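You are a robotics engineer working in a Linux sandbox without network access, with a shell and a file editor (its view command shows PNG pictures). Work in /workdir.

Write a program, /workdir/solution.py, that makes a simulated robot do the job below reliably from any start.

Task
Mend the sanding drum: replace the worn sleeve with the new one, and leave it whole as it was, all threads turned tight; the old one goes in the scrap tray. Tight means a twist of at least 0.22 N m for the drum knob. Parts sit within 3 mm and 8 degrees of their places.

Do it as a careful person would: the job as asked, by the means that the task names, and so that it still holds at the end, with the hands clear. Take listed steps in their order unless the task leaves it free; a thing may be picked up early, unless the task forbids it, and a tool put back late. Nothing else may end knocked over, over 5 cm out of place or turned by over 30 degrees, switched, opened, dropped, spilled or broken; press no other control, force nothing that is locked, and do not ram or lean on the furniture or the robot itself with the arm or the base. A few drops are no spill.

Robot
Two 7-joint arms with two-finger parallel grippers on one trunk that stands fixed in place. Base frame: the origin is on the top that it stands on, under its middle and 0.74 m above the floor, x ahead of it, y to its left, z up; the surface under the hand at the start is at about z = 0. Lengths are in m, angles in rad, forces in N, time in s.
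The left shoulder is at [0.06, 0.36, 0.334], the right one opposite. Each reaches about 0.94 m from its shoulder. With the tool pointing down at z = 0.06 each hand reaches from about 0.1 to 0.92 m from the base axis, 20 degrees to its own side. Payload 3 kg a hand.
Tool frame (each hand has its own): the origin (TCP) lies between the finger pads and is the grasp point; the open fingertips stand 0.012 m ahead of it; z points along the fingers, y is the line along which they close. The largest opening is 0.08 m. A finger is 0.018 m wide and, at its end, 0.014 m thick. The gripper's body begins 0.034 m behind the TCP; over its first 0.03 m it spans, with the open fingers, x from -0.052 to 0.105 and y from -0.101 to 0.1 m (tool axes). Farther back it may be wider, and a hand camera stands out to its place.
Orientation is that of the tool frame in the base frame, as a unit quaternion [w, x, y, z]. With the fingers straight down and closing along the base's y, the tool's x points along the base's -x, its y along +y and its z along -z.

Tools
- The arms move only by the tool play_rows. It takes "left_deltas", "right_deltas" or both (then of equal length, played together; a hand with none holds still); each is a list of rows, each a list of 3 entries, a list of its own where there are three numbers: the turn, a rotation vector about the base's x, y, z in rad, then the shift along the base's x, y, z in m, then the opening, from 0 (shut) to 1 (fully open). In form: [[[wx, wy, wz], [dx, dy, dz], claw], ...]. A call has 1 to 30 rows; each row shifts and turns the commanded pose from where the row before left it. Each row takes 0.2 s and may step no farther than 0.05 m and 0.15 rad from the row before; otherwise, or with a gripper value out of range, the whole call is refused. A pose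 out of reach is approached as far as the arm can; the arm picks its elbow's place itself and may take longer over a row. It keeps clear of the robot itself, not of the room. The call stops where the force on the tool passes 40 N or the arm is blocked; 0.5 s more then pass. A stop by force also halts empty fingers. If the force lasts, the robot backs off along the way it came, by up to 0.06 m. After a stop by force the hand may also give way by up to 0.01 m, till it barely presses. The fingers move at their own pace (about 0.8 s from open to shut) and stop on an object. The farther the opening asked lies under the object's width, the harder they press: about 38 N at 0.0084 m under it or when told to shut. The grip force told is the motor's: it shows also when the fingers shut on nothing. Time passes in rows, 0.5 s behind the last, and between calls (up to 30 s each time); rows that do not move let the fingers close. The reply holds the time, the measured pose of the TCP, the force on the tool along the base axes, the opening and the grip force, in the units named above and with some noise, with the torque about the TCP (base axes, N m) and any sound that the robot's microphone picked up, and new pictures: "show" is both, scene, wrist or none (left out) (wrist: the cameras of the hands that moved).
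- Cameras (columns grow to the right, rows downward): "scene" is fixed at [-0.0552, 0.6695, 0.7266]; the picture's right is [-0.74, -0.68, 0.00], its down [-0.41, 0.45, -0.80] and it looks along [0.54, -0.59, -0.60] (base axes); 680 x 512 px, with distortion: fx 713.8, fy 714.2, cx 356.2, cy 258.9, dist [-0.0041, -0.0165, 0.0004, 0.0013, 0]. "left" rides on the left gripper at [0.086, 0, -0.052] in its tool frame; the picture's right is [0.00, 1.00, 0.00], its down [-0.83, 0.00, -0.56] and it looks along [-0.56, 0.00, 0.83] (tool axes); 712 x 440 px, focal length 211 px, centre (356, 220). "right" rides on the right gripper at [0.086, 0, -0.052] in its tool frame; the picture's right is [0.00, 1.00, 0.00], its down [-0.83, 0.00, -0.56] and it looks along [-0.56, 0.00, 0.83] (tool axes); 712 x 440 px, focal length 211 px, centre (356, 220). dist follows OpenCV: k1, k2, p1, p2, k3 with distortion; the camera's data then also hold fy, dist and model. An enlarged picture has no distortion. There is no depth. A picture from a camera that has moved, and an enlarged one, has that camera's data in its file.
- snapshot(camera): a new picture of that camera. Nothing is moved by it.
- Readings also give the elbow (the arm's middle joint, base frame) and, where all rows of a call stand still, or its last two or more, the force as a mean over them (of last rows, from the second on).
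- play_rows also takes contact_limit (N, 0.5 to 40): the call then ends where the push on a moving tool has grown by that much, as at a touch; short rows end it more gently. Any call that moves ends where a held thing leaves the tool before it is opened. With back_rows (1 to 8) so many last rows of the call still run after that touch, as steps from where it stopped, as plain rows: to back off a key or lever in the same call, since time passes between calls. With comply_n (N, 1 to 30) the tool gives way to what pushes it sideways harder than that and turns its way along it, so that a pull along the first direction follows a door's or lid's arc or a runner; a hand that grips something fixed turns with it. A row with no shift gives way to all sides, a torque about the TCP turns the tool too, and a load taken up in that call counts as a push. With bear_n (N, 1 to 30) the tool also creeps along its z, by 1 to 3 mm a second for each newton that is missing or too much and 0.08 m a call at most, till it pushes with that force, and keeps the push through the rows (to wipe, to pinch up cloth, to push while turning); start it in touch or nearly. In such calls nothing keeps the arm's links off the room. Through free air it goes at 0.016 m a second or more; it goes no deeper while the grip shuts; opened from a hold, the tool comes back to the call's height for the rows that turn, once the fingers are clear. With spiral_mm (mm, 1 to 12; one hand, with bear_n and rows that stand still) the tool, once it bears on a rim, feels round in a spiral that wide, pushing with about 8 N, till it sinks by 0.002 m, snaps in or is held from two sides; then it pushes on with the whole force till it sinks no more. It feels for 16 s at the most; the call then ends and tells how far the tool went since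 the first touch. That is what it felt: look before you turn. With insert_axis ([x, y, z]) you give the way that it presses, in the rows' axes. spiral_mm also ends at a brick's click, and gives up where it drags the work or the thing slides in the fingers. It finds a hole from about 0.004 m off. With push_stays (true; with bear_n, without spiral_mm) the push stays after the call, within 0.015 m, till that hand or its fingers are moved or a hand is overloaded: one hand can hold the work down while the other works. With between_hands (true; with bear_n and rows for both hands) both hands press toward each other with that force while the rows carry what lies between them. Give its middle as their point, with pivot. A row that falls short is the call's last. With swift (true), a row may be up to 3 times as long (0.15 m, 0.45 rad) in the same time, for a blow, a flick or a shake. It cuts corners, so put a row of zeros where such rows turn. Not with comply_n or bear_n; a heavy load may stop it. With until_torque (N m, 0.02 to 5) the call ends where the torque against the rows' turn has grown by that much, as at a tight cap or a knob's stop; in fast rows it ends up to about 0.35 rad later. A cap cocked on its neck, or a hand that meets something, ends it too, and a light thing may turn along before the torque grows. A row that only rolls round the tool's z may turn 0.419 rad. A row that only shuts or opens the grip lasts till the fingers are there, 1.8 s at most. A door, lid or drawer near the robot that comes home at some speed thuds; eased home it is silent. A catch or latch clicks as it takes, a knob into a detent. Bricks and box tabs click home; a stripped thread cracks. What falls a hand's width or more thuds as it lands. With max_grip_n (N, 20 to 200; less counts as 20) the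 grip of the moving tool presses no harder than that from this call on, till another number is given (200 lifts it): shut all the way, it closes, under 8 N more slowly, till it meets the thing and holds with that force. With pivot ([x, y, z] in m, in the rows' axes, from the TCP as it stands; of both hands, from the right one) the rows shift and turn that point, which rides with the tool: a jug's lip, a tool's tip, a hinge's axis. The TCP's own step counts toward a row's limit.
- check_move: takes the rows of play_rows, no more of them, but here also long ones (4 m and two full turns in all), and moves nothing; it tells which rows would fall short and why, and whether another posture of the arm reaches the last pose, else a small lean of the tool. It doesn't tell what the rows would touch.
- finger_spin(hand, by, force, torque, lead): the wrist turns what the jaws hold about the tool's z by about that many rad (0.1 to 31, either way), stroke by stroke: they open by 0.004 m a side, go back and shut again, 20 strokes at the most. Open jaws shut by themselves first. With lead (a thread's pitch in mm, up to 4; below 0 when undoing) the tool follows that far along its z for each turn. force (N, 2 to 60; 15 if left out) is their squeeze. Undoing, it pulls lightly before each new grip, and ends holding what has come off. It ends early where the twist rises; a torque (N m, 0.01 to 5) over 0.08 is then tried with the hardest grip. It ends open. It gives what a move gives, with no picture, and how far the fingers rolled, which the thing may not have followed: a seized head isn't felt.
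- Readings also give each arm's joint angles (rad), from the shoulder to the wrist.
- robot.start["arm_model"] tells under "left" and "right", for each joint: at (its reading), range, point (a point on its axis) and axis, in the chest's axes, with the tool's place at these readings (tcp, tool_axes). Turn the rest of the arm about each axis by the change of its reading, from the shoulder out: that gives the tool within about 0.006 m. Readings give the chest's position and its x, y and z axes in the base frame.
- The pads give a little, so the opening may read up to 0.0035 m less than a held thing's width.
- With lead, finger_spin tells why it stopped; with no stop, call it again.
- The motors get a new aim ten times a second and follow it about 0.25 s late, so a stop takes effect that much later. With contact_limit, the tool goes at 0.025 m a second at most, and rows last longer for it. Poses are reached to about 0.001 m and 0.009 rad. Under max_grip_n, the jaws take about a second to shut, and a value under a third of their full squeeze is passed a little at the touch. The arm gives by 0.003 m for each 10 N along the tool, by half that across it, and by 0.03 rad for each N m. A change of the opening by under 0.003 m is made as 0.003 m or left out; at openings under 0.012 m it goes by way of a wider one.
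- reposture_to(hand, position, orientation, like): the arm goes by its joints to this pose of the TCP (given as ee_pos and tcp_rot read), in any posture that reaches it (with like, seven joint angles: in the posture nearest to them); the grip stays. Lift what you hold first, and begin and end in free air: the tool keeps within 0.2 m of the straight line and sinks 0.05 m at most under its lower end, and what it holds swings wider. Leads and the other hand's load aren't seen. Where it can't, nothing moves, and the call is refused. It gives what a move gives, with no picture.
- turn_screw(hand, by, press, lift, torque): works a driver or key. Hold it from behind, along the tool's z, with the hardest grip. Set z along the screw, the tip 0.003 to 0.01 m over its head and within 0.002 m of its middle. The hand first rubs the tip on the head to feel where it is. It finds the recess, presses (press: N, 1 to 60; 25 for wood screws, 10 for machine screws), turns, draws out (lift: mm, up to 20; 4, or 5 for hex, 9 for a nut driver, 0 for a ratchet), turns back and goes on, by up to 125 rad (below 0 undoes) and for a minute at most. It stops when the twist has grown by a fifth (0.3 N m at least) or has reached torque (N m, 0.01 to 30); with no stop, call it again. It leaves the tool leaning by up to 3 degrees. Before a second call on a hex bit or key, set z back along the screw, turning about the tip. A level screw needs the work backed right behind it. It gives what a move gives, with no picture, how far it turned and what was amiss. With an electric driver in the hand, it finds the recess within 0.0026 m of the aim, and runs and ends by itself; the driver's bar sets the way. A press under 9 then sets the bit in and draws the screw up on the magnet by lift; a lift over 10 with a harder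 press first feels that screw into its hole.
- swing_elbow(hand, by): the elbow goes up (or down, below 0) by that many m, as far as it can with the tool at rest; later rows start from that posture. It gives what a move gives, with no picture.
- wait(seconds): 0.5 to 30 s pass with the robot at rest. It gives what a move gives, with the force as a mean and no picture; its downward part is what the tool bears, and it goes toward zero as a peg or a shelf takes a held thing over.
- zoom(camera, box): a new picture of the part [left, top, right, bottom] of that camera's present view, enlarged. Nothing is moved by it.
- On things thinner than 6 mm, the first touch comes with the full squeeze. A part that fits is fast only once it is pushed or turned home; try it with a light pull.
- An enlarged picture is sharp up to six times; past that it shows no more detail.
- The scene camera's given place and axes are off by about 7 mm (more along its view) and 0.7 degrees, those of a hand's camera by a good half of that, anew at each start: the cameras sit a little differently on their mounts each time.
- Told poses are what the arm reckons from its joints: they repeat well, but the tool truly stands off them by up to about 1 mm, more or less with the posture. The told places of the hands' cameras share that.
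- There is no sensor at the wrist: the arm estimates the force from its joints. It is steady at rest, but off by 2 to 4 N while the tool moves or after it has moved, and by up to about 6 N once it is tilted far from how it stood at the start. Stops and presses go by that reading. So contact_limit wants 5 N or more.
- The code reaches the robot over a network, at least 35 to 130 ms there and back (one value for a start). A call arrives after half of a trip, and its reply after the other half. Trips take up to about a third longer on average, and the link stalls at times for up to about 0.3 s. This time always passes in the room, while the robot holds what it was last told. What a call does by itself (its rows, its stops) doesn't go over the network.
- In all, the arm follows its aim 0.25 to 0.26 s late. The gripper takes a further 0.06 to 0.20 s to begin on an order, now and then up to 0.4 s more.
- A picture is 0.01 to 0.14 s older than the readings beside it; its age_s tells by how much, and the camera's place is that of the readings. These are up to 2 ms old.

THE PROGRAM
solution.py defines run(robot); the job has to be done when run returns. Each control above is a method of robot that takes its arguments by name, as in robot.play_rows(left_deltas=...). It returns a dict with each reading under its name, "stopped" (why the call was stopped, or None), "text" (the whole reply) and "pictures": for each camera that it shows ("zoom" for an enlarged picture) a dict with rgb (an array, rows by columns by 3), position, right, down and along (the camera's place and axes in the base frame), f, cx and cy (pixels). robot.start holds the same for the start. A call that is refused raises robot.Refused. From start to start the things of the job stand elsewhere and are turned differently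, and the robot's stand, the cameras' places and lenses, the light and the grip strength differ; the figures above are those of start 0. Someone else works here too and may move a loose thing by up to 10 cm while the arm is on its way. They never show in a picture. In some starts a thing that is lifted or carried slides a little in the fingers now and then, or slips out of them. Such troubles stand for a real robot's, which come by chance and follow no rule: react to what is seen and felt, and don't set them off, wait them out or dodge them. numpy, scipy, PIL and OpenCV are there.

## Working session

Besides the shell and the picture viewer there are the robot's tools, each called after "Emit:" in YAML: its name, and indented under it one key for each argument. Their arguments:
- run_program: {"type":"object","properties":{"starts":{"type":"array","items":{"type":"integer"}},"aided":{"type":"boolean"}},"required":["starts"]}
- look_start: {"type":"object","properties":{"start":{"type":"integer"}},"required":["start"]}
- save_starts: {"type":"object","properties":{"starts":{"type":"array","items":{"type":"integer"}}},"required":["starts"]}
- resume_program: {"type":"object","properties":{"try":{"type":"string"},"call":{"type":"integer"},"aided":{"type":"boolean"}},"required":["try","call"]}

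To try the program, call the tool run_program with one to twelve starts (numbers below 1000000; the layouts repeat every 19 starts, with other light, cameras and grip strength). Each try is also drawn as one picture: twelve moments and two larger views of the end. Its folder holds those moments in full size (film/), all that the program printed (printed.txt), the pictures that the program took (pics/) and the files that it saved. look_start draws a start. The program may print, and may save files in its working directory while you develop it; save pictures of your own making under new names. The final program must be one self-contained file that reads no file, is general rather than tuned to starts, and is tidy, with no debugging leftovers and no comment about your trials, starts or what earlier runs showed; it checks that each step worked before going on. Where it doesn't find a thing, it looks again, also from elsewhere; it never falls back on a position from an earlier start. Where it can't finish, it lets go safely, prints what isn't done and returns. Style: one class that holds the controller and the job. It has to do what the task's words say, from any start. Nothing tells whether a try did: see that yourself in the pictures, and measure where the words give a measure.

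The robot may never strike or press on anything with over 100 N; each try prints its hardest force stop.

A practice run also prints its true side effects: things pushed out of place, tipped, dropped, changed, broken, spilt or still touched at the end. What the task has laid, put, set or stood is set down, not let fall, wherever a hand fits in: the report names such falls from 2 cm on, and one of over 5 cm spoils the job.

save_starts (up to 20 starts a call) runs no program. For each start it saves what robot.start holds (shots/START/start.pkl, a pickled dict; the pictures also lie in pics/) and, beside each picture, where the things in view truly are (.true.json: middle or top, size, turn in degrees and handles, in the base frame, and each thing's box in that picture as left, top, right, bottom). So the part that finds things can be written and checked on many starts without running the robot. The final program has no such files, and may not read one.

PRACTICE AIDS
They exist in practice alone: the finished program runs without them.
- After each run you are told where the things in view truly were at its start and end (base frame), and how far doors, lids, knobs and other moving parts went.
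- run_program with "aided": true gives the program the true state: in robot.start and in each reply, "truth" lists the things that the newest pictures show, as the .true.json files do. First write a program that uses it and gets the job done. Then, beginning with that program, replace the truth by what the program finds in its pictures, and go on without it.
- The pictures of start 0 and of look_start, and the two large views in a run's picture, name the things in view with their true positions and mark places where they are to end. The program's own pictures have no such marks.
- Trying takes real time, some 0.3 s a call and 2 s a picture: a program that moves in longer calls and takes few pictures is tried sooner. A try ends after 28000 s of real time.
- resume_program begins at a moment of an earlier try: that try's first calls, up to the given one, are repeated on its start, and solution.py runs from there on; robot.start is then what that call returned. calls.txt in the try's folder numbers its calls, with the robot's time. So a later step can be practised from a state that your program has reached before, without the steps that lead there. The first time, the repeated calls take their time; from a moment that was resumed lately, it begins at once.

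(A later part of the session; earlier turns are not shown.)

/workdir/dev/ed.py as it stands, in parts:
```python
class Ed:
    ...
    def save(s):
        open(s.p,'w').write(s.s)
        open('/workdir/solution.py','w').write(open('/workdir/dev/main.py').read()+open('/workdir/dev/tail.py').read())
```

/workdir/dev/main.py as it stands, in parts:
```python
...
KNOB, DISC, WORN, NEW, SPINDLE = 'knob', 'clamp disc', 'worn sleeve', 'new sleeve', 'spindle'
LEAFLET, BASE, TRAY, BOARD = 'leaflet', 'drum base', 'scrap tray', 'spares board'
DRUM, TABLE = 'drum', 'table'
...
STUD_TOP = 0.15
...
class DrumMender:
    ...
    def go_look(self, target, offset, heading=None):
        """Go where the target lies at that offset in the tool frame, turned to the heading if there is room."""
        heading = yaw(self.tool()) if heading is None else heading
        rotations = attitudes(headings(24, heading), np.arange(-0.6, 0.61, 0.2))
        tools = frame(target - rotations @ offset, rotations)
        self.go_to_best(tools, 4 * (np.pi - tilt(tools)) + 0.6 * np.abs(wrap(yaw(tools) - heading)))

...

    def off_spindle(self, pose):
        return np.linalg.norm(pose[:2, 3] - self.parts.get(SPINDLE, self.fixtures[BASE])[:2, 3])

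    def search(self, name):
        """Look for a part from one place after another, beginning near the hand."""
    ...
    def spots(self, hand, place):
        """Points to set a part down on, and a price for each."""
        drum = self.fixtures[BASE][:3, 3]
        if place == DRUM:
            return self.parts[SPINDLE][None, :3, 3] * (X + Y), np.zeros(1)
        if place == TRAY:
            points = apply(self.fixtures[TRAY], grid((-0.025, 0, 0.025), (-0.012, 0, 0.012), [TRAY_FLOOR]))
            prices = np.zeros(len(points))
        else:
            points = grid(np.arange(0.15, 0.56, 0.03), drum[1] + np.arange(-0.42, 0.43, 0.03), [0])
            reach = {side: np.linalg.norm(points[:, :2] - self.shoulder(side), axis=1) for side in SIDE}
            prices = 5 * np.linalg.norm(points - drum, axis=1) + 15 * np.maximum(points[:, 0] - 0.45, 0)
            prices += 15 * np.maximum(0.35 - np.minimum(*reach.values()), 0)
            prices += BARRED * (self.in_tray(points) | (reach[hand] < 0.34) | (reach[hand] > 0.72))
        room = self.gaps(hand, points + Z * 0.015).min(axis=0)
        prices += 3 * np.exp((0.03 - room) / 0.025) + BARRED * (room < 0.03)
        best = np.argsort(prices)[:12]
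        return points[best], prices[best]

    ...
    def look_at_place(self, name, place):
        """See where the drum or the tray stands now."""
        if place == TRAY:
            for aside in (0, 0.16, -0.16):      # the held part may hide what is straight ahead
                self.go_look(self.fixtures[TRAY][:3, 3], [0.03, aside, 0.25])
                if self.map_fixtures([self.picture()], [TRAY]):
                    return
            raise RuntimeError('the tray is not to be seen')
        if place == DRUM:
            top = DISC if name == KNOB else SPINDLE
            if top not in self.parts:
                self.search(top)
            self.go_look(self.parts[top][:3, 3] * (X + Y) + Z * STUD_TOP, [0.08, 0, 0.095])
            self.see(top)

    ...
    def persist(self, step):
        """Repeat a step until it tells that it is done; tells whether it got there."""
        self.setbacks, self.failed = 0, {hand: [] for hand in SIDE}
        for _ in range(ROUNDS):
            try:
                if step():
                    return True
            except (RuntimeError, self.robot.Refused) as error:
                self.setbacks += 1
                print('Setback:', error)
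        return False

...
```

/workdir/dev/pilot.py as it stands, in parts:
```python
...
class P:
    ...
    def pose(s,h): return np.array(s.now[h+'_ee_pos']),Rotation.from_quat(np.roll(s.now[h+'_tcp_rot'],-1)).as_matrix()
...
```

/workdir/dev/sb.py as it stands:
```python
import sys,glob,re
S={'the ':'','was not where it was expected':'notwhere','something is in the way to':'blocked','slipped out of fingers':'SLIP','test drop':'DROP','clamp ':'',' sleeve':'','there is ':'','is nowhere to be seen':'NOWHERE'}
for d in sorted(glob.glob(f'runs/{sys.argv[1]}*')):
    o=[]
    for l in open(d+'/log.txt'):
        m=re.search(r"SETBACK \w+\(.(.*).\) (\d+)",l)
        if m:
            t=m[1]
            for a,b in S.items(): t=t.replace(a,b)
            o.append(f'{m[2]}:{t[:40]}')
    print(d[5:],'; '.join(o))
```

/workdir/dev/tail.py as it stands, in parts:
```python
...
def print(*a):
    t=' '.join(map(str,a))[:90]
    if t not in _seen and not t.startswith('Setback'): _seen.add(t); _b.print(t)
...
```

```bash
cd /workdir && python3 dev/sb.py 039; grep -n "sight\|finger\|STEP\|TAKE" runs/039_start3048/log.txt | cut -c1-230 | sed -n 18,70p
```

```text
039_start3040 
039_start3041 
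039_start3042 
039_start3043 
039_start3044 0:new SLIP; 1:new SLIP
039_start3045 
039_start3046 0:worn SLIP; 1:worn SLIP
039_start3047 0:worn SLIP
039_start3048 
039_start3049 0:disc SLIP
039_start3050 0:new SLIP
039_start3051 
73:82 sight 16 knob  1 0.82  ([0.3377, -0.0196, 0.1529], 0.7) d [-1.1  3.8  0.9] 
75:84 sight 17 knob  1 0.82  ([0.3373, -0.0203, 0.1527], 1.7) d [-1.6  3.2  0.7] 
76:84 sight 18 knob  1 0.82  ([0.337, -0.0224, 0.1542], 1.4) d [-1.9  1.1  2.3] 
78:84 STEP find ('new sleeve',) real 82
83:90 sight 19 new sleeve  2 0.00 FAIL ([0.3332, -0.0226, 0.0924], 1.8) d [ 1.2 -2.6  2.4] 
84:90 sight 20 new sleeve  21 0.00 FAIL ([0.315, -0.0219, 0.1618], 7.5) d [-17.   -1.9  -1.2] 
87:99 sight 21 new sleeve  11 0.94  ([0.4004, 0.2662, 0.0482], 0.5) d [3.5 5.1 6.2] 
91:111 sight 22 new sleeve  1 0.93  ([0.4019, 0.2635, 0.0466], 0.6) d [ 1.5 -2.7 -1.6] 
92:111 STEP bring ('knob', 'table') real 145
93:111 TAKE knob right [ 0.337 -0.022  0.166] lean 0.0 yaw 0.15
98:120 sight 23 knob  1 0.82  ([0.3374, -0.0219, 0.1536], 0.5) d [ 0.5  0.5 -0.7] 
102:125 sight 24 knob  1 0.78  ([0.337, -0.0222, 0.1541], 0.3) d [-0.5 -0.3  0.6] 
106:196   c finger r {'by': -31} [0.3364, -0.0218, 0.1685] w 0.0552 F [1.8, -1.3, 0.5] q [0.65, -0.04, 0.23, 2.6, 0.01, 0.57, -3.3] ['fingers rolled: -16.581', 'strokes: 6']
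109:198 sight 25 knob  1 0.81  ([0.3372, -0.0228, 0.1572], 1.4) d [ 1.3 -0.7 -0.1] 
110:198 TAKE knob right [ 0.337 -0.023  0.169] lean 0.0 yaw -0.01
114:206 sight 26 knob  1 0.80  ([0.3373, -0.0224, 0.1569], 1.0) d [ 0.1  0.4 -0.3] 
118:211 sight 27 knob  1 0.78  ([0.3368, -0.023, 0.1576], 0.4) d [-0.5 -0.6  0.7] 
122:281   c finger r {'by': -31} [0.336, -0.0235, 0.1725] w 0.0552 F [1.5, 0.2, 1.0] q [0.66, -0.05, 0.23, 2.6, 0.01, 0.6, -3.3] ['fingers rolled: -16.755', 'strokes: 6']
125:284 sight 28 knob  1 0.82  ([0.3372, -0.0235, 0.1605], 1.3) d [ 1.4 -0.2 -0.1] 
126:284 TAKE knob right [ 0.337 -0.024  0.172] lean 0.0 yaw -0.0
130:292 sight 29 knob  1 0.82  ([0.3371, -0.0232, 0.16], 1.0) d [-0.1  0.4 -0.5] 
136:299 sight 30 knob  1 0.78  ([0.3367, -0.0236, 0.1607], 0.7) d [-0.4 -0.5  0.7] 
153:337   c finger r {'by': -31} [0.3344, -0.0249, 0.1781] w 0.0363 F [-0.9, 0.0, -0.5] q [0.82, -0.07, 0.07, 2.62, 0.0, 0.6, -3.18] ['fingers rolled: -5.934', 'strokes: 3', 'stopped: it has come off its thread and is still held']
158:346 sight 31 knob held 1 0.75  ([0.4501, 0.0979, 0.049], 1.2) d [ 0.1 -1.9  0.4] 
170:355 sight 32 knob  1 0.80  ([0.4506, 0.1003, 0.0178], 1.0) d [-0.   0.5 -0.9] 
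171:355 STEP bring ('clamp disc', 'table') real 251
172:355 TAKE clamp disc right [ 0.337 -0.024  0.141] lean 0.0 yaw 0.17
178:365 sight 33 clamp disc  1 0.84  ([0.3358, -0.0246, 0.132], 0.7) d [-0.9 -1.  -0. ] 
183:371 sight 34 clamp disc  1 0.78  ([0.3361, -0.0251, 0.1319], 1.3) d [ 0.4 -0.5 -0.1] 
194:382 sight 35 clamp disc held 1 0.78  ([0.361, 0.1286, 0.0349], 0.6) d [ 0.3 -0.9 -0.1] 
205:390 sight 36 clamp disc  1 0.87  ([0.3591, 0.1312, 0.0043], 0.6) d [-0.3  1.3  0.5] 
206:390 STEP bring ('worn sleeve', 'scrap tray') real 279
207:390 TAKE worn sleeve left [ 0.336 -0.025  0.121] lean 0.0 yaw 0.44
224:418 sight 37 worn sleeve  1 0.84  ([0.336, -0.025, 0.0909], 0.2) d [-0.1  0.1  0.9] 
232:426 sight 38 worn sleeve  1 0.80  ([0.3357, -0.0249, 0.0902], 0.2) d [-0.3  0.1 -0.7] 
243:441 sight 39 worn sleeve held 1 0.88  ([0.3444, -0.2236, 0.0723], 0.3) d [ 0.   0.8 -0.2] 
255:450 sight 40 worn sleeve  1 0.90  ([0.3442, -0.224, 0.0419], 0.1) d [ 0.2  0.1 -0.2] 
256:450 STEP bring ('new sleeve', 'drum') real 325
257:450 TAKE new sleeve right [0.402 0.263 0.078] lean 0.0 yaw 0.26
276:480 sight 41 new sleeve  1 0.94  ([0.401, 0.2643, 0.0474], 0.3) d [-0.9  0.8  0.8] 
280:485 sight 42 new sleeve  1 0.88  ([0.4009, 0.264, 0.0472], 0.3) d [-0.1 -0.3 -0.2] 
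288:493 sight 43 spindle  1 0.88  ([0.3366, -0.0248, 0.099], 0.3) d [ 0.9  0.1 -1. ] 
291:496 sight 44 new sleeve held 1 0.84  ([0.3374, -0.0261, 0.195], 0.3) d [ 0.8 -1.  -0.7] 
302:524 sight 45 new sleeve  1 0.89  ([0.3303, -0.0307, 0.0898], 0.4) d [-0.3  1.1  1.9] 
303:524 STEP bring ('clamp disc', 'drum') real 402
304:524 TAKE clamp disc right [0.359 0.131 0.013] lean 0.0 yaw -0.13
310:532 sight 46 clamp disc  1 0.86  ([0.3588, 0.1307, 0.0044], 0.7) d [-0.3 -0.5  0.1] 
318:540 sight 47 clamp disc  1 0.85  ([0.3594, 0.1303, 0.0035], 1.2) d [ 0.6 -0.4 -0.9] 
325:547 sight 48 spindle  1 0.85  ([0.3307, -0.031, 0.1006], 0.4) d [ 0.4 -0.4  1.6] 
327:549 sight 49 clamp disc held 1 0.75  ([0.3307, -0.0311, 0.1618], 1.1) d [ 0.5 -0.9 -0.2] 
339:559 sight 50 clamp disc  1 0.84  ([0.3293, -0.0308, 0.1317], 0.9) d [-1.   0.1 -0.3] 
340:559 STEP tighten  real 436
341:559 TAKE knob right [0.451 0.1   0.03 ] lean 0.0 yaw 1.57
```

View /workdir/runs/039_start3048/film.png

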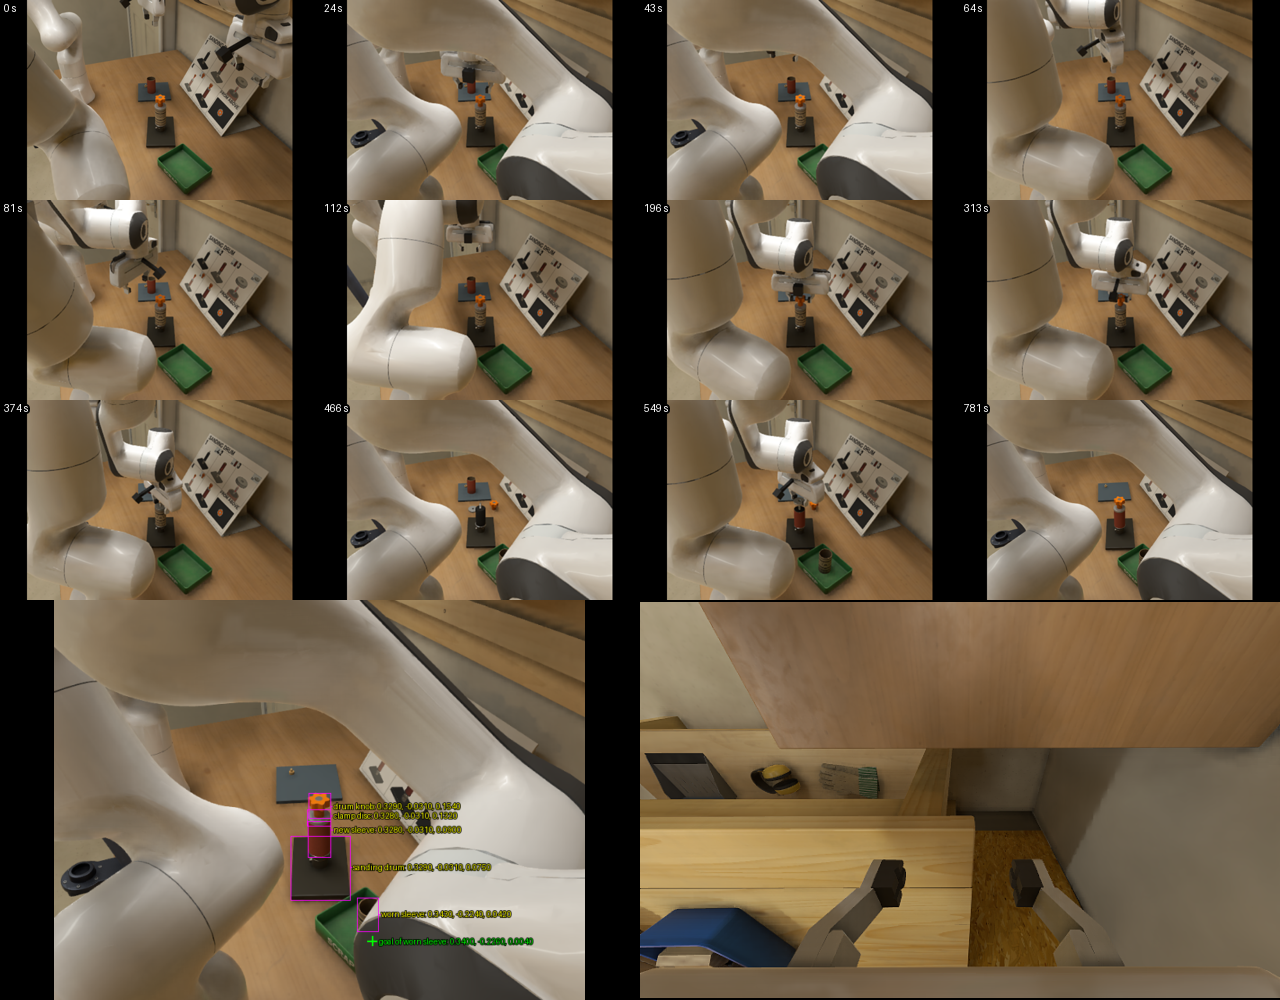

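```bash
cd /workdir && sed -n 288,303p runs/039_start3048/log.txt | cut -c1-330; echo; grep -c spiral runs/039_*/log.txt; echo; sed -n 128,155p runs/039_start3048/log.txt | cut -c1-260
```

```text
493 sight 43 spindle  1 0.88  ([0.3366, -0.0248, 0.099], 0.3) d [ 0.9  0.1 -1. ] 
495   c repost r  [0.3372, -0.0241, 0.2269] w 0.0418 F [2.2, 0.4, 0.5] q [0.8, -0.18, 0.08, 2.57, 0.02, 0.75, 1.26] 
496   c play_r r  [0.3368, -0.0247, 0.2267] w 0.0418 F [1.2, 1.3, 0.6] q [0.8, -0.18, 0.08, 2.57, 0.02, 0.75, 1.26] 
496 sight 44 new sleeve held 1 0.84  ([0.3374, -0.0261, 0.195], 0.3) d [ 0.8 -1.  -0.7] 
497   c play_r r  [0.3352, -0.0232, 0.2278] w 0.0418 F [1.1, 0.3, -0.6] q [0.8, -0.18, 0.08, 2.57, 0.02, 0.75, 1.27] 
498   c play_r r  [0.3367, -0.0228, 0.2276] w 0.0418 F [1.6, -0.6, -0.4] q [0.8, -0.18, 0.08, 2.57, 0.02, 0.75, 1.27] 
499   c play_r r  [0.3362, -0.0235, 0.2276] w 0.0418 F [1.6, -1.2, -1.5] q [0.8, -0.18, 0.08, 2.56, 0.01, 0.76, 1.27] 
499   settled [-0.3 -0.2  0.1] [ 5.  1. -0.] False
499 LOWER new sleeve drum [ 0.3367 -0.0252  0.1959] hold [-1.1 -1.1 31.7] [-0. -0. -1.]
505   c play_r r {'contact_limit': 9} [0.3362, -0.024, 0.1299] w 0.0422 F [-1.0, -1.6, 0.3] q [0.78, 0.07, 0.1, 2.61, -0.02, 0.47, 1.3] ['stopped in row 27 (right hand): the force on the tool changed by as much as was asked; the commanded pose now ']
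521   c play_r r {'spiral_mm': 4} [0.3301, -0.0302, 0.1196] w 0.0425 F [8.4, -8.0, 8.1] q [0.78, 0.08, 0.1, 2.64, -0.02, 0.43, 1.32] ['the right tool went since the first touch: [-0.0062, -0.0065, -0.0014]']
521 lowered short -2.1
523   c play_r r  [0.3302, -0.0302, 0.1195] w 0.0585 F [1.4, -2.6, -1.1] q [0.78, 0.08, 0.1, 2.64, -0.02, 0.43, 1.32] 
524   c play_r r  [0.3261, -0.0294, 0.1756] w 0.0585 F [0.9, -1.6, -2.7] q [0.78, -0.09, 0.12, 2.64, 0.01, 0.6, 1.29] 
524 sight 45 new sleeve  1 0.89  ([0.3303, -0.0307, 0.0898], 0.4) d [-0.3  1.1  1.9] 
524 STEP bring ('clamp disc', 'drum') real 402

runs/039_start3040/log.txt:2
runs/039_start3041/log.txt:2
runs/039_start3042/log.txt:2
runs/039_start3043/log.txt:1
runs/039_start3044/log.txt:1
runs/039_start3045/log.txt:1
runs/039_start3046/log.txt:1
runs/039_start3047/log.txt:0
runs/039_start3048/log.txt:1
runs/039_start3049/log.txt:1
runs/039_start3050/log.txt:1
runs/039_start3051/log.txt:1

292   c repost r  [0.3369, -0.0238, 0.2321] w 0.0583 F [1.8, -2.7, -0.9] q [0.85, -0.19, 0.04, 2.57, 0.01, 0.76, 0.88] 
292   c play_r r  [0.3372, -0.0226, 0.232] w 0.0583 F [1.6, -2.5, -0.9] q [0.85, -0.18, 0.04, 2.56, 0.01, 0.76, 0.88] 
292 sight 29 knob  1 0.82  ([0.3371, -0.0232, 0.16], 1.0) d [-0.1  0.4 -0.5] 
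294   c play_r r  [0.3375, -0.0237, 0.2319] w 0.0583 F [-0.2, -1.4, 0.1] q [0.85, -0.18, 0.04, 2.56, 0.01, 0.76, 0.87] 
297   c play_r r {'contact_limit': 7} [0.3375, -0.0239, 0.1705] w 0.0583 F [1.2, -0.3, 0.1] q [0.84, -0.04, 0.04, 2.61, 0.0, 0.58, 0.88] 
298   c play_r r {'contact_limit': 7} [0.3367, -0.0235, 0.172] w 0.0583 F [0.9, -1.3, -1.3] q [0.84, -0.05, 0.04, 2.61, 0.0, 0.58, 0.88] 
299   c play_r r {'contact_limit': 7} [0.3371, -0.0227, 0.1717] w 0.0583 F [1.1, -1.5, -0.7] q [0.84, -0.04, 0.04, 2.6, 0.0, 0.58, 0.88] 
299   settled [ 0.   0.5 -0.2] [0. 2. 1.] False
299 sight 30 knob  1 0.78  ([0.3367, -0.0236, 0.1607], 0.7) d [-0.4 -0.5  0.7] 
300   c play_r r {'contact_limit': 7} [0.3367, -0.0234, 0.1719] w 0.0583 F [1.9, -2.0, 0.0] q [0.84, -0.05, 0.05, 2.61, -0.01, 0.58, 0.9] 
300   settled [0.  0.2 0.3] [ 2. -6. -4.] False
301   c play_r r {'max_grip_n': 200} [0.3367, -0.023, 0.1719] w 0.0363 F [-0.7, -1.0, 0.7] q [0.84, -0.05, 0.05, 2.61, 0.0, 0.58, 0.89] 
302   c play_r r {'contact_limit': 6} [0.3366, -0.023, 0.1719] w 0.0363 F [2.0, -2.0, 0.4] q [0.84, -0.05, 0.05, 2.61, -0.0, 0.58, 0.9] ['stopped in row 2 (right hand): the force on the tool changed by as much as was asked; the commanded pose now l']
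303   c play_r r  [0.3366, -0.0229, 0.1719] w 0.0363 F [1.8, -1.8, -0.4] q [0.83, -0.05, 0.05, 2.61, -0.0, 0.58, 0.87] ['stopped in row 2 (right hand): the torque grew by the amount asked; the commanded pose is now the measured one']
304   c play_r r {'contact_limit': 6} [0.3365, -0.0231, 0.1719] w 0.0363 F [1.0, -2.4, -0.3] q [0.83, -0.05, 0.05, 2.61, -0.0, 0.58, 0.86] ['stopped in row 2 (right hand): the force on the tool changed by as much as was asked; the commanded pose now l']
305   c play_r r  [0.3365, -0.023, 0.172] w 0.0363 F [0.7, -1.6, 0.3] q [0.84, -0.05, 0.05, 2.61, 0.0, 0.58, 0.56] 
306   c play_r r {'contact_limit': 6} [0.3363, -0.0232, 0.172] w 0.0363 F [0.5, -2.9, -0.4] q [0.84, -0.05, 0.05, 2.61, 0.0, 0.58, 0.56] ['stopped in row 2 (right hand): the force on the tool changed by as much as was asked; the commanded pose now l']
308   c play_r r  [0.3363, -0.0231, 0.172] w 0.0363 F [0.4, -0.2, -0.4] q [0.84, -0.05, 0.04, 2.61, 0.0, 0.58, 0.26] 
308   c play_r r {'contact_limit': 6} [0.3362, -0.0232, 0.172] w 0.0363 F [0.0, -1.6, -0.9] q [0.84, -0.05, 0.04, 2.61, 0.0, 0.58, 0.26] ['stopped in row 2 (right hand): the force on the tool changed by as much as was asked; the commanded pose now l']
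310   c play_r r  [0.3361, -0.0234, 0.1722] w 0.0363 F [2.6, -2.6, -0.6] q [0.84, -0.05, 0.04, 2.61, 0.0, 0.58, -0.03] ['stopped in row 3 (right hand): the torque grew by the amount asked; the commanded pose is now the measured one']
311   c play_r r {'contact_limit': 6} [0.3359, -0.0236, 0.1722] w 0.0363 F [1.7, -2.8, -0.7] q [0.84, -0.05, 0.04, 2.61, 0.0, 0.58, -0.03] ['stopped in row 3 (right hand): the force on the tool changed by as much as was asked; the commanded pose now l']
312   c play_r r  [0.3359, -0.0236, 0.1722] w 0.0363 F [1.2, -0.6, -1.2] q [0.84, -0.05, 0.04, 2.61, 0.0, 0.58, -0.09] ['stopped in row 2 (right hand): the torque grew by the amount asked; the commanded pose is now the measured one']
313   c play_r r {'contact_limit': 6} [0.3358, -0.0237, 0.1722] w 0.0363 F [0.2, -1.5, -1.2] q [0.84, -0.05, 0.04, 2.61, 0.0, 0.58, -0.09] ['stopped in row 2 (right hand): the force on the tool changed by as much as was asked; the commanded pose now l']
314   c play_r r  [0.3357, -0.0237, 0.1722] w 0.0363 F [0.0, -0.9, -1.0] q [0.84, -0.05, 0.04, 2.61, 0.0, 0.58, -0.39] 
315   c play_r r {'contact_limit': 6} [0.3356, -0.0238, 0.1722] w 0.0363 F [-0.4, -1.6, -0.9] q [0.84, -0.05, 0.04, 2.61, 0.0, 0.58, -0.39] ['stopped in row 2 (right hand): the force on the tool changed by as much as was asked; the commanded pose now l']
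337   c finger r {'by': -31} [0.3344, -0.0249, 0.1781] w 0.0363 F [-0.9, 0.0, -0.5] q [0.82, -0.07, 0.07, 2.62, 0.0, 0.6, -3.18] ['fingers rolled: -5.934', 'strokes: 3', 'stopped: it has come off its thread and is still held']
339   c play_r r  [0.3341, -0.0249, 0.227] w 0.0363 F [1.6, -1.2, -1.1] q [0.82, -0.18, 0.07, 2.58, 0.01, 0.74, -3.19] 
341   c repost r  [0.39, 0.0391, 0.2264] w 0.0363 F [0.8, -1.0, -0.2] q [0.75, 0.05, 0.13, 2.3, 0.01, 0.78, -1.95] 
```

```bash
cd /workdir && python3 - <<'EOF'
import glob,re
for f in sorted(glob.glob('runs/039_*/log.txt')+glob.glob('runs/034_*/log.txt')):
    L=open(f).read().split('\n')
    for i,l in enumerate(L):
        if ' LOWER ' in l and ' drum ' in l:
            name=l.split('LOWER ')[1].split(' drum')[0]
            j=i+1; out=[]
            while 'lowered short' not in L[j]:
                m=re.search(r'\[([-\d.e]+), ([-\d.e]+), ([-\d.e]+)\] w',L[j]); 
                g=re.search(r'first touch: (\[.*?\])',L[j]); F=re.search(r'F (\[.*?\])',L[j])
                out.append(f"{'SP' if 'spiral' in L[j] else 'p'} t{L[j].split()[0]} z{m.group(3)} {g.group(1) if g else ''} {F.group(1) if 'spiral' in L[j] else ''}"); j+=1
            if len(out)>1: print(f[5:18],name,out,L[j].split()[-1])
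EOF
```

```text
034_start3026 clamp disc ['p t604 z0.1614  ', 'SP t622 z0.1419 [-0.0064, 0.0018, -0.0001] [-0.1, 4.2, 7.4]'] 0.4
034_start3026 knob ['p t670 z0.1789  ', 'SP t676 z0.1739 [-0.0008, 0.001, -0.0048] [-0.2, -1.1, 1.4]'] 7.5
034_start3027 knob ['p t960 z0.1785  ', 'SP t965 z0.1742 [0.0012, 0.0029, 0.0] [-3.4, -0.3, 0.9]'] 8.6
034_start3028 knob ['p t702 z0.1791  ', 'SP t709 z0.1743 [0.0007, -0.0021, -0.0045] [-0.5, 0.3, 0.4]'] 8.3
034_start3031 clamp disc ['p t575 z0.161  ', 'SP t584 z0.1409 [0.0014, -0.0021, -0.0005] [-1.4, 0.1, 2.2]'] -0.2
034_start3033 knob ['p t704 z0.1803  ', 'SP t709 z0.1739 [-0.0019, -0.0016, -0.006] [-0.7, -0.2, 1.2]'] 8.0
034_start3034 knob ['p t665 z0.1793  ', 'SP t667 z0.1739 [-0.0008, -0.0008, -0.0053] [-1.7, -0.5, 1.1]'] 7.9
034_start3035 knob ['p t608 z0.179  ', 'SP t615 z0.1742 [0.0003, -0.0011, -0.0048] [5.0, -1.7, 1.3]'] 8.1
034_start3036 new sleeve ['p t495 z0.1602  ', 'SP t501 z0.1204 [-0.0004, -0.0006, -0.033] [-0.1, -1.7, 1.5]'] -0.4
034_start3036 knob ['p t607 z0.1798  ', 'SP t610 z0.1738 [-0.0023, 0.0005, -0.006] [0.6, -0.6, 2.1]'] 7.8
039_start3040 new sleeve ['p t490 z0.1412  ', 'SP t502 z0.1203 [0.0008, 0.0007, -0.0007] [-0.3, -1.3, -1.4]'] -0.6
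039_start3040 knob ['p t588 z0.1775  ', 'SP t605 z0.1725 [-0.0029, 0.0008, -0.0003] [-6.6, -4.3, 8.9]'] 7.7
039_start3041 clamp disc ['p t541 z0.1616  ', 'SP t548 z0.1413 [-0.0003, 0.0025, -0.0003] [0.0, -0.4, -0.3]'] -0.3
039_start3041 knob ['p t593 z0.1777  ', 'SP t610 z0.1732 [-0.003, -0.0016, -0.0003] [-6.5, -7.7, 12.2]'] 7.8
039_start3042 new sleeve ['p t528 z0.1854  ', 'SP t535 z0.1287 [-0.0014, -0.0024, -0.0558] [0.4, -0.3, 0.8]'] -1.3
039_start3042 knob ['p t625 z0.1791  ', 'SP t628 z0.1741 [-0.0013, 0.0005, -0.0053] [0.1, -0.3, 1.0]'] 7.7
039_start3043 knob ['p t619 z0.1788  ', 'SP t622 z0.1732 [-0.0014, -0.0014, -0.0056] [-0.1, 1.1, -0.3]'] 8.4
039_start3044 knob ['p t701 z0.179  ', 'SP t704 z0.174 [-0.0007, -0.0015, -0.0051] [0.7, 0.6, 1.5]'] 7.8
039_start3045 clamp disc ['p t553 z0.1623  ', 'SP t556 z0.1416 [-0.0001, 0.0003, -0.02] [-1.3, -1.2, 1.4]'] 0.2
039_start3046 knob ['p t707 z0.1791  ', 'SP t714 z0.1744 [-0.0014, -0.0005, -0.0047] [-3.4, 3.9, 3.2]'] 8.0
039_start3048 new sleeve ['p t505 z0.1299  ', 'SP t521 z0.1196 [-0.0062, -0.0065, -0.0014] [8.4, -8.0, 8.1]'] -2.1
039_start3049 new sleeve ['p t504 z0.1646  ', 'SP t509 z0.1206 [-0.0008, 0.0, -0.0425] [0.5, 1.3, -0.1]'] -1.0
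039_start3050 knob ['p t722 z0.179  ', 'SP t729 z0.174 [-0.0011, -0.0003, -0.0047] [-0.9, -2.3, -0.4]'] 8.0
039_start3051 knob ['p t642 z0.1762  ', 'SP t648 z0.1737 [0.0006, -0.0008, 0.0001] [1.2, -2.6, 1.3]'] 8.3
```

```bash
cd /workdir && python3 - <<'EOF'
import sys; sys.path.insert(0,'dev'); from ed import Ed
e=Ed('dev/main.py')
e.rep('''    def off_spindle(self, pose):
        return np.linalg.norm(pose[:2, 3] - self.parts.get(SPINDLE, self.fixtures[BASE])[:2, 3])
''','''    def drum_axis(self):
        """The point of the table under the spindle."""
        return self.parts.get(SPINDLE, self.fixtures[BASE])[:3, 3] * (X + Y)

    def off_spindle(self, pose):
        return np.linalg.norm((pose[:3, 3] - self.drum_axis())[:2])
''')
e.rep('''        drum = self.fixtures[BASE][:3, 3]
        if place == DRUM:
            return self.parts[SPINDLE][None, :3, 3] * (X + Y), np.zeros(1)
''','''        drum = self.drum_axis()
        if place == DRUM:
            return drum[None], np.zeros(1)
''')
e.rep('''            self.go_look(self.parts[top][:3, 3] * (X + Y) + Z * STUD_TOP, [0.08, 0, 0.095])''','''            self.go_look(self.drum_axis() + Z * STUD_TOP, [0.08, 0, 0.095])''')
e.rep('''            except (RuntimeError, self.robot.Refused) as error:
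                self.setbacks += 1''','''            except Exception as error:      # whatever went wrong, the hands must still end up clear
                self.setbacks += 1''')
e.save()
EOF
awk 'length>120' dev/main.py; grep -n "def look_at_place" -A 16 dev/main.py
```

```text
925:    def look_at_place(self, name, place):
926-        """See where the drum or the tray stands now."""
927-        if place == TRAY:
928-            for aside in (0, 0.16, -0.16):      # the held part may hide what is straight ahead
929-                self.go_look(self.fixtures[TRAY][:3, 3], [0.03, aside, 0.25])
930-                if self.map_fixtures([self.picture()], [TRAY]):
931-                    return
932-            raise RuntimeError('the tray is not to be seen')
933-        if place == DRUM:
934-            top = DISC if name == KNOB else SPINDLE
935-            if top not in self.parts:
936-                self.search(top)
937-            self.go_look(self.drum_axis() + Z * STUD_TOP, [0.08, 0, 0.095])
938-            self.see(top)
939-
940-    def lower(self, name, place, height):
941-        """Lower the held part by touch until its middle is at that height."""
```

Emit:
run_program:
  starts: [3052,3053,3054,3055,3056,3057,3058,3059,3060,3061,3062,3063]

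```text
start 3052: the program ran to its end; ended at 861 s after 415 calls; force stops 4, the hardest at 43 N; side effects: none; picture: runs/040_start3052/film.png
truly, at the start (base frame, m): sanding drum middle [0.235, 0.035, 0.075], turned -73.0 degrees; new sleeve middle [0.341, 0.091, 0.021], turned -127.0 degrees; clamp disc middle [0.235, 0.035, 0.132], turned -73.0 degrees; drum knob middle [0.235, 0.035, 0.154], turned -73.0 degrees; worn sleeve middle [0.235, 0.035, 0.09], turned -73.0 degrees; scrap tray top [0.333, -0.227, 0.004], turned 103.0 degrees; leaflet middle [0.535, 0.069, 0.133], turned -92.0 degrees; spares board middle [0.299, 0.284, 0.012], turned -96.0 degrees; scrap tray middle [0.333, -0.227, 0.018], turned -77.0 degrees
truly, at the end (base frame, m): sanding drum middle [0.234, 0.035, 0.075], turned -73.0 degrees; new sleeve middle [0.234, 0.035, 0.09], turned 63.0 degrees; clamp disc middle [0.234, 0.035, 0.132], turned 54.0 degrees; drum knob middle [0.234, 0.035, 0.154], turned 127.0 degrees; worn sleeve middle [0.331, -0.228, 0.042], turned -35.0 degrees; scrap tray top [0.333, -0.227, 0.004], turned 103.0 degrees; spares board middle [0.299, 0.284, 0.012], turned -96.0 degrees
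The drum is mended.

start 3053: the program ran to its end; ended at 820 s after 372 calls; force stops 0; side effects: none; picture: runs/040_start3053/film.png
truly, at the start (base frame, m): sanding drum middle [0.301, 0.018, 0.075], turned -25.0 degrees; new sleeve middle [0.349, 0.24, 0.047], turned -120.0 degrees; clamp disc middle [0.301, 0.018, 0.132], turned -25.0 degrees; drum knob middle [0.301, 0.018, 0.154], turned -25.0 degrees; worn sleeve middle [0.301, 0.018, 0.09], turned -25.0 degrees; scrap tray top [0.309, -0.229, 0.004], turned 54.0 degrees; leaflet middle [0.568, 0.064, 0.133], turned -84.0 degrees; scrap tray middle [0.309, -0.229, 0.018], turned -126.0 degrees; spares board middle [0.339, 0.286, 0.012], turned -98.0 degrees
truly, at the end (base frame, m): sanding drum middle [0.3, 0.017, 0.075], turned -25.0 degrees; new sleeve middle [0.3, 0.017, 0.09], turned 172.0 degrees; clamp disc middle [0.3, 0.017, 0.132], turned -38.0 degrees; drum knob middle [0.3, 0.017, 0.154], turned -88.0 degrees; worn sleeve middle [0.307, -0.228, 0.042], turned 98.0 degrees; scrap tray top [0.309, -0.23, 0.004], turned 54.0 degrees; spares board middle [0.339, 0.286, 0.012], turned -98.0 degrees
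The drum is mended.

start 3054: the program ran to its end; ended at 759 s after 338 calls; force stops 0; side effects: none; picture: runs/040_start3054/film.png
truly, at the start (base frame, m): sanding drum middle [0.328, -0.018, 0.075], turned -74.0 degrees; new sleeve middle [0.331, 0.235, 0.047], turned -171.0 degrees; clamp disc middle [0.328, -0.018, 0.132], turned -74.0 degrees; drum knob middle [0.328, -0.018, 0.154], turned -74.0 degrees; worn sleeve middle [0.328, -0.018, 0.09], turned -74.0 degrees; scrap tray top [0.341, -0.225, 0.004], turned 68.0 degrees; leaflet middle [0.608, 0.035, 0.133], turned -87.0 degrees; spares board middle [0.343, 0.28, 0.012], turned -86.0 degrees
truly, at the end (base frame, m): sanding drum middle [0.327, -0.02, 0.075], turned -75.0 degrees; new sleeve middle [0.327, -0.021, 0.09], turned -148.0 degrees; clamp disc middle [0.328, -0.02, 0.132], turned 149.0 degrees; drum knob middle [0.327, -0.02, 0.154], turned 33.0 degrees; worn sleeve middle [0.34, -0.224, 0.042], turned 9.0 degrees; scrap tray top [0.341, -0.225, 0.004], turned 68.0 degrees
The drum is mended.

start 3055: the program ran to its end; ended at 765 s after 355 calls; force stops 0; side effects: none; picture: runs/040_start3055/film.png
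truly, at the start (base frame, m): sanding drum middle [0.33, 0.008, 0.075], turned -121.0 degrees; new sleeve middle [0.319, 0.213, 0.047], turned 20.0 degrees; clamp disc middle [0.33, 0.008, 0.132], turned -121.0 degrees; drum knob middle [0.33, 0.008, 0.154], turned -121.0 degrees; worn sleeve middle [0.33, 0.008, 0.09], turned -121.0 degrees; scrap tray top [0.331, -0.22, 0.004], turned 76.0 degrees; spares board middle [0.312, 0.268, 0.012], turned -91.0 degrees; scrap tray middle [0.331, -0.22, 0.018], turned -104.0 degrees; leaflet middle [0.58, 0.082, 0.133], turned -88.0 degrees
truly, at the end (base frame, m): sanding drum middle [0.329, 0.006, 0.075], turned -121.0 degrees; new sleeve middle [0.329, 0.006, 0.09], turned 64.0 degrees; clamp disc middle [0.329, 0.007, 0.132], turned -83.0 degrees; drum knob middle [0.329, 0.006, 0.154], turned -27.0 degrees; worn sleeve middle [0.328, -0.219, 0.042], turned 82.0 degrees; scrap tray top [0.332, -0.221, 0.004], turned 76.0 degrees
The drum is mended.

start 3056: the program ran to its end; ended at 721 s after 334 calls; force stops 0; side effects: none; picture: runs/040_start3056/film.png
truly, at the start (base frame, m): sanding drum middle [0.247, 0.098, 0.075], turned -116.0 degrees; new sleeve middle [0.334, 0.298, 0.047], turned -174.0 degrees; clamp disc middle [0.247, 0.098, 0.132], turned -116.0 degrees; drum knob middle [0.247, 0.098, 0.154], turned -116.0 degrees; worn sleeve middle [0.247, 0.098, 0.09], turned -116.0 degrees; scrap tray top [0.373, -0.211, 0.004], turned 81.0 degrees; leaflet middle [0.593, 0.182, 0.133], turned -76.0 degrees; scrap tray middle [0.373, -0.211, 0.018], turned -99.0 degrees; spares board middle [0.327, 0.31, 0.012], turned -85.0 degrees
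truly, at the end (base frame, m): sanding drum middle [0.247, 0.094, 0.075], turned -116.0 degrees; new sleeve middle [0.247, 0.094, 0.09], turned -167.0 degrees; clamp disc middle [0.247, 0.093, 0.132], turned -128.0 degrees; drum knob middle [0.247, 0.094, 0.154], turned 62.0 degrees; worn sleeve middle [0.375, -0.211, 0.042], turned -151.0 degrees; scrap tray top [0.373, -0.211, 0.004], turned 81.0 degrees; spares board middle [0.327, 0.31, 0.012], turned -85.0 degrees
The drum is mended.

start 3057: the program ran to its end; ended at 801 s after 369 calls; force stops 0; side effects: none; picture: runs/040_start3057/film.png
truly, at the start (base frame, m): sanding drum middle [0.359, 0.028, 0.075], turned -55.0 degrees; new sleeve middle [0.315, 0.217, 0.047], turned -171.0 degrees; clamp disc middle [0.359, 0.028, 0.132], turned -55.0 degrees; drum knob middle [0.359, 0.028, 0.154], turned -55.0 degrees; worn sleeve middle [0.359, 0.028, 0.09], turned -55.0 degrees; scrap tray top [0.35, -0.241, 0.004], turned 112.0 degrees; scrap tray middle [0.35, -0.241, 0.018], turned -68.0 degrees; spares board middle [0.299, 0.268, 0.012], turned -77.0 degrees; leaflet middle [0.605, 0.048, 0.133], turned -89.0 degrees
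truly, at the end (base frame, m): sanding drum middle [0.359, 0.025, 0.075], turned -55.0 degrees; new sleeve middle [0.359, 0.025, 0.09], turned 128.0 degrees; clamp disc middle [0.359, 0.025, 0.132], turned -52.0 degrees; drum knob middle [0.359, 0.025, 0.154], turned 30.0 degrees; worn sleeve middle [0.353, -0.241, 0.042], turned 127.0 degrees; scrap tray top [0.35, -0.241, 0.004], turned 112.0 degrees
The drum is mended.

start 3058: the program ran to its end; ended at 834 s after 399 calls; force stops 0; side effects: none; picture: runs/040_start3058/film.png
truly, at the start (base frame, m): sanding drum middle [0.423, 0.055, 0.075], turned -65.0 degrees; new sleeve middle [0.359, 0.174, 0.021], turned -176.0 degrees; clamp disc middle [0.423, 0.055, 0.132], turned -65.0 degrees; drum knob middle [0.423, 0.055, 0.154], turned -65.0 degrees; worn sleeve middle [0.423, 0.055, 0.09], turned -65.0 degrees; scrap tray top [0.369, -0.168, 0.004], turned 103.0 degrees; scrap tray middle [0.369, -0.168, 0.018], turned -77.0 degrees; leaflet middle [0.636, 0.118, 0.133], turned -94.0 degrees; spares board middle [0.35, 0.319, 0.012], turned -88.0 degrees
truly, at the end (base frame, m): sanding drum middle [0.421, 0.054, 0.075], turned -64.0 degrees; new sleeve middle [0.421, 0.054, 0.09], turned 162.0 degrees; clamp disc middle [0.421, 0.055, 0.132], turned -165.0 degrees; drum knob middle [0.421, 0.054, 0.154], turned 173.0 degrees; worn sleeve middle [0.369, -0.168, 0.042], turned 158.0 degrees; scrap tray top [0.37, -0.168, 0.004], turned 103.0 degrees; spares board middle [0.35, 0.319, 0.012], turned -88.0 degrees
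The drum is mended.

start 3059: the program ran to its end; ended at 828 s after 407 calls; force stops 0; side effects: none; picture: runs/040_start3059/film.png
truly, at the start (base frame, m): sanding drum middle [0.337, 0.106, 0.075], turned -105.0 degrees; new sleeve middle [0.43, 0.374, 0.047], turned -113.0 degrees; clamp disc middle [0.337, 0.106, 0.132], turned -105.0 degrees; drum knob middle [0.337, 0.106, 0.154], turned -105.0 degrees; worn sleeve middle [0.337, 0.106, 0.09], turned -105.0 degrees; scrap tray top [0.329, -0.14, 0.004], turned 90.0 degrees; leaflet middle [0.571, -0.002, 0.133], turned -98.0 degrees; spares board middle [0.343, 0.373, 0.012], turned -116.0 degrees; scrap tray middle [0.329, -0.14, 0.018], turned -90.0 degrees
truly, at the end (base frame, m): sanding drum middle [0.336, 0.104, 0.075], turned -106.0 degrees; new sleeve middle [0.336, 0.104, 0.09], turned -160.0 degrees; clamp disc middle [0.336, 0.104, 0.132], turned -137.0 degrees; drum knob middle [0.336, 0.104, 0.154], turned -62.0 degrees; worn sleeve middle [0.329, -0.143, 0.042], turned 90.0 degrees; scrap tray top [0.329, -0.14, 0.004], turned 90.0 degrees; spares board middle [0.343, 0.373, 0.012], turned -116.0 degrees
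The drum is mended.

start 3060: the program ran to its end; ended at 765 s after 372 calls; force stops 0; side effects: none; picture: runs/040_start3060/film.png
truly, at the start (base frame, m): sanding drum middle [0.311, -0.015, 0.075], turned -76.0 degrees; new sleeve middle [0.333, 0.236, 0.047], turned 69.0 degrees; clamp disc middle [0.311, -0.015, 0.132], turned -76.0 degrees; drum knob middle [0.311, -0.015, 0.154], turned -76.0 degrees; worn sleeve middle [0.311, -0.015, 0.09], turned -76.0 degrees; scrap tray top [0.299, -0.303, 0.004], turned 73.0 degrees; leaflet middle [0.541, 0.077, 0.133], turned -99.0 degrees; spares board middle [0.297, 0.246, 0.012], turned -90.0 degrees; scrap tray middle [0.299, -0.303, 0.018], turned -107.0 degrees
truly, at the end (base frame, m): sanding drum middle [0.31, -0.016, 0.075], turned -76.0 degrees; new sleeve middle [0.31, -0.017, 0.09], turned 83.0 degrees; clamp disc middle [0.31, -0.016, 0.132], turned -62.0 degrees; drum knob middle [0.31, -0.016, 0.154], turned 10.0 degrees; worn sleeve middle [0.296, -0.304, 0.042], turned -121.0 degrees; scrap tray top [0.3, -0.303, 0.004], turned 73.0 degrees; scrap tray middle [0.3, -0.303, 0.018], turned -107.0 degrees
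The drum is mended.

start 3061: the program ran to its end; ended at 840 s after 395 calls; force stops 0; side effects: none; picture: runs/040_start3061/film.png
truly, at the start (base frame, m): sanding drum middle [0.261, -0.011, 0.075], turned -113.0 degrees; new sleeve middle [0.427, 0.171, 0.021], turned -87.0 degrees; clamp disc middle [0.261, -0.011, 0.132], turned -113.0 degrees; drum knob middle [0.261, -0.011, 0.154], turned -113.0 degrees; worn sleeve middle [0.261, -0.011, 0.09], turned -113.0 degrees; scrap tray top [0.319, -0.254, 0.004], turned 97.0 degrees; spares board middle [0.276, 0.224, 0.012], turned -83.0 degrees; scrap tray middle [0.319, -0.254, 0.018], turned -83.0 degrees; leaflet middle [0.551, -0.088, 0.133], turned -88.0 degrees
truly, at the end (base frame, m): sanding drum middle [0.259, -0.009, 0.075], turned -112.0 degrees; new sleeve middle [0.259, -0.01, 0.09], turned 21.0 degrees; clamp disc middle [0.259, -0.009, 0.132], turned 162.0 degrees; drum knob middle [0.259, -0.009, 0.154], turned -44.0 degrees; worn sleeve middle [0.319, -0.257, 0.042], turned 117.0 degrees; scrap tray top [0.319, -0.255, 0.004], turned 97.0 degrees
The drum is mended.

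start 3062: the program ran to its end; ended at 876 s after 414 calls; force stops 0; side effects: none; picture: runs/040_start3062/film.png
truly, at the start (base frame, m): sanding drum middle [0.33, 0.021, 0.075], turned -111.0 degrees; new sleeve middle [0.293, 0.261, 0.047], turned -169.0 degrees; clamp disc middle [0.33, 0.021, 0.132], turned -111.0 degrees; drum knob middle [0.33, 0.021, 0.154], turned -111.0 degrees; worn sleeve middle [0.33, 0.021, 0.09], turned -111.0 degrees; scrap tray top [0.343, -0.245, 0.004], turned 88.0 degrees; leaflet middle [0.563, 0.036, 0.133], turned -84.0 degrees; scrap tray middle [0.343, -0.245, 0.018], turned -92.0 degrees; spares board middle [0.322, 0.263, 0.012], turned -97.0 degrees
truly, at the end (base frame, m): sanding drum middle [0.329, 0.02, 0.075], turned -111.0 degrees; new sleeve middle [0.328, 0.02, 0.09], turned -108.0 degrees; clamp disc middle [0.329, 0.021, 0.132], turned 60.0 degrees; drum knob middle [0.329, 0.02, 0.154], turned -68.0 degrees; worn sleeve middle [0.34, -0.243, 0.042], turned -61.0 degrees; scrap tray top [0.343, -0.245, 0.004], turned 88.0 degrees
The drum is mended.

start 3063: the program ran to its end; ended at 791 s after 379 calls; force stops 0; side effects: none; picture: runs/040_start3063/film.png
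truly, at the start (base frame, m): sanding drum middle [0.274, 0.143, 0.075], turned -139.0 degrees; new sleeve middle [0.366, 0.205, 0.021], turned 34.0 degrees; clamp disc middle [0.274, 0.143, 0.132], turned -139.0 degrees; drum knob middle [0.274, 0.143, 0.154], turned -139.0 degrees; worn sleeve middle [0.274, 0.143, 0.09], turned -139.0 degrees; scrap tray top [0.353, -0.139, 0.004], turned 68.0 degrees; spares board middle [0.332, 0.362, 0.012], turned -80.0 degrees; leaflet middle [0.575, 0.018, 0.133], turned -86.0 degrees; scrap tray middle [0.353, -0.139, 0.018], turned -112.0 degrees
truly, at the end (base frame, m): sanding drum middle [0.272, 0.139, 0.075], turned -138.0 degrees; new sleeve middle [0.272, 0.139, 0.09], turned 99.0 degrees; clamp disc middle [0.273, 0.138, 0.132], turned -149.0 degrees; drum knob middle [0.272, 0.139, 0.154], turned 67.0 degrees; worn sleeve middle [0.351, -0.139, 0.042], turned -147.0 degrees; scrap tray top [0.353, -0.139, 0.004], turned 68.0 degrees; spares board middle [0.332, 0.362, 0.012], turned -80.0 degrees
The drum is mended.
```

```bash
cd /workdir && python3 dev/sb.py 040; grep -n "stopped" runs/040_start3052/log.txt | grep -v "as much as was asked\|torque grew" | cut -c1-300; grep -n "STEP\|SETBACK" runs/040_start3052/log.txt | cut -c1-150
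```

```text
040_start3052 0:new did not come to rest on table; 1:new did not come to rest on table
040_start3053 
040_start3054 
040_start3055 
040_start3056 
040_start3057 
040_start3058 
040_start3059 
040_start3060 
040_start3061 
040_start3062 0:disc SLIP
040_start3063 
162:349   c finger r {'by': -31} [0.2345, 0.0355, 0.179] w 0.0362 F [0.0, -0.7, -1.8] q [1.04, -0.08, 0.12, 2.62, 0.02, 0.6, -3.27] ['fingers rolled: -5.934', 'strokes: 3', 'stopped: it has come off its thread and is still held']
268:478   c play_r l  [0.3908, 0.0681, 0.1095] w 0.0411 F [1.3, -2.9, 3.7] q [1.13, 0.53, 0.02, 2.26, -1.16, 1.51, -0.33] ['stops so far: 1, the hardest at 40 N', 'stopped in row 5 (left hand): the force on the tool passed its limit at 40 N (the readings are from after the ']
277:484   c play_r l {'contact_limit': 6} [0.391, 0.0648, 0.1042] w 0.0411 F [2.6, -3.7, 0.8] q [1.11, 0.53, 0.03, 2.26, -1.16, 1.48, -0.36] ['stops so far: 2, the hardest at 43 N', 'stopped in row 3 (left hand): the force on the tool passed its limit at 43 N (the readings are from after the ']
282:489   c play_r l  [0.391, 0.005, 0.1109] w 0.0411 F [0.9, -2.0, -1.1] q [1.14, 0.51, 0.08, 2.3, -1.48, 1.44, -0.34] ['stops so far: 3, the hardest at 43 N', 'stopped in row 5 (left hand): the force on the tool passed its limit at 40 N (the readings are from after the ']
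285:491   c play_r l  [0.3907, 0.0033, 0.1072] w 0.0411 F [0.6, -2.0, -0.5] q [1.14, 0.52, 0.08, 2.3, -1.48, 1.42, -0.35] ['stops so far: 4, the hardest at 43 N', 'stopped in row 1 (left hand): the force on the tool passed its limit at 40 N (the readings are from after the ']
430:663   c play_r r {'spiral_mm': 4} [0.2354, 0.035, 0.1742] w 0.0362 F [-0.3, 0.7, -0.7] q [1.02, -0.06, 0.13, 2.61, 0.01, 0.6, 0.76] ['the right tool went since the first touch: [0.0, -0.0011, -0.0048]', 'stops so far: 4, the hardest at 43 N', 'stopped in row 3 (right hand): it sank and bears aga
469:844   c finger r {'by': 31} [0.2348, 0.0347, 0.1651] w 0.0554 F [0.9, -0.4, -1.3] q [0.68, -0.05, 0.48, 2.63, 0.05, 0.55, -0.06] ['stops so far: 4, the hardest at 43 N', 'fingers rolled: 18.605', 'strokes: 8', 'stopped: the twist at the wrist rose to the torque asked for']
1:0 STEP survey ('left',) real 0
43:45 STEP survey ('right',) real 56
83:93 STEP find ('new sleeve',) real 112
96:117 STEP bring ('knob', 'table') real 141
179:369 STEP bring ('clamp disc', 'table') real 355
217:416 STEP bring ('worn sleeve', 'scrap tray') real 391
247:450 STEP bring ('new sleeve', 'drum') real 429
279:484 SETBACK RuntimeError('the new sleeve did not come to rest on the table') 0
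290:492 SETBACK RuntimeError('the new sleeve did not come to rest on the table') 1
349:564 STEP bring ('clamp disc', 'drum') real 531
388:608 STEP tighten  real 566
473:846 STEP check_scrap  real 723
480:852 STEP clear_hands  real 727
```

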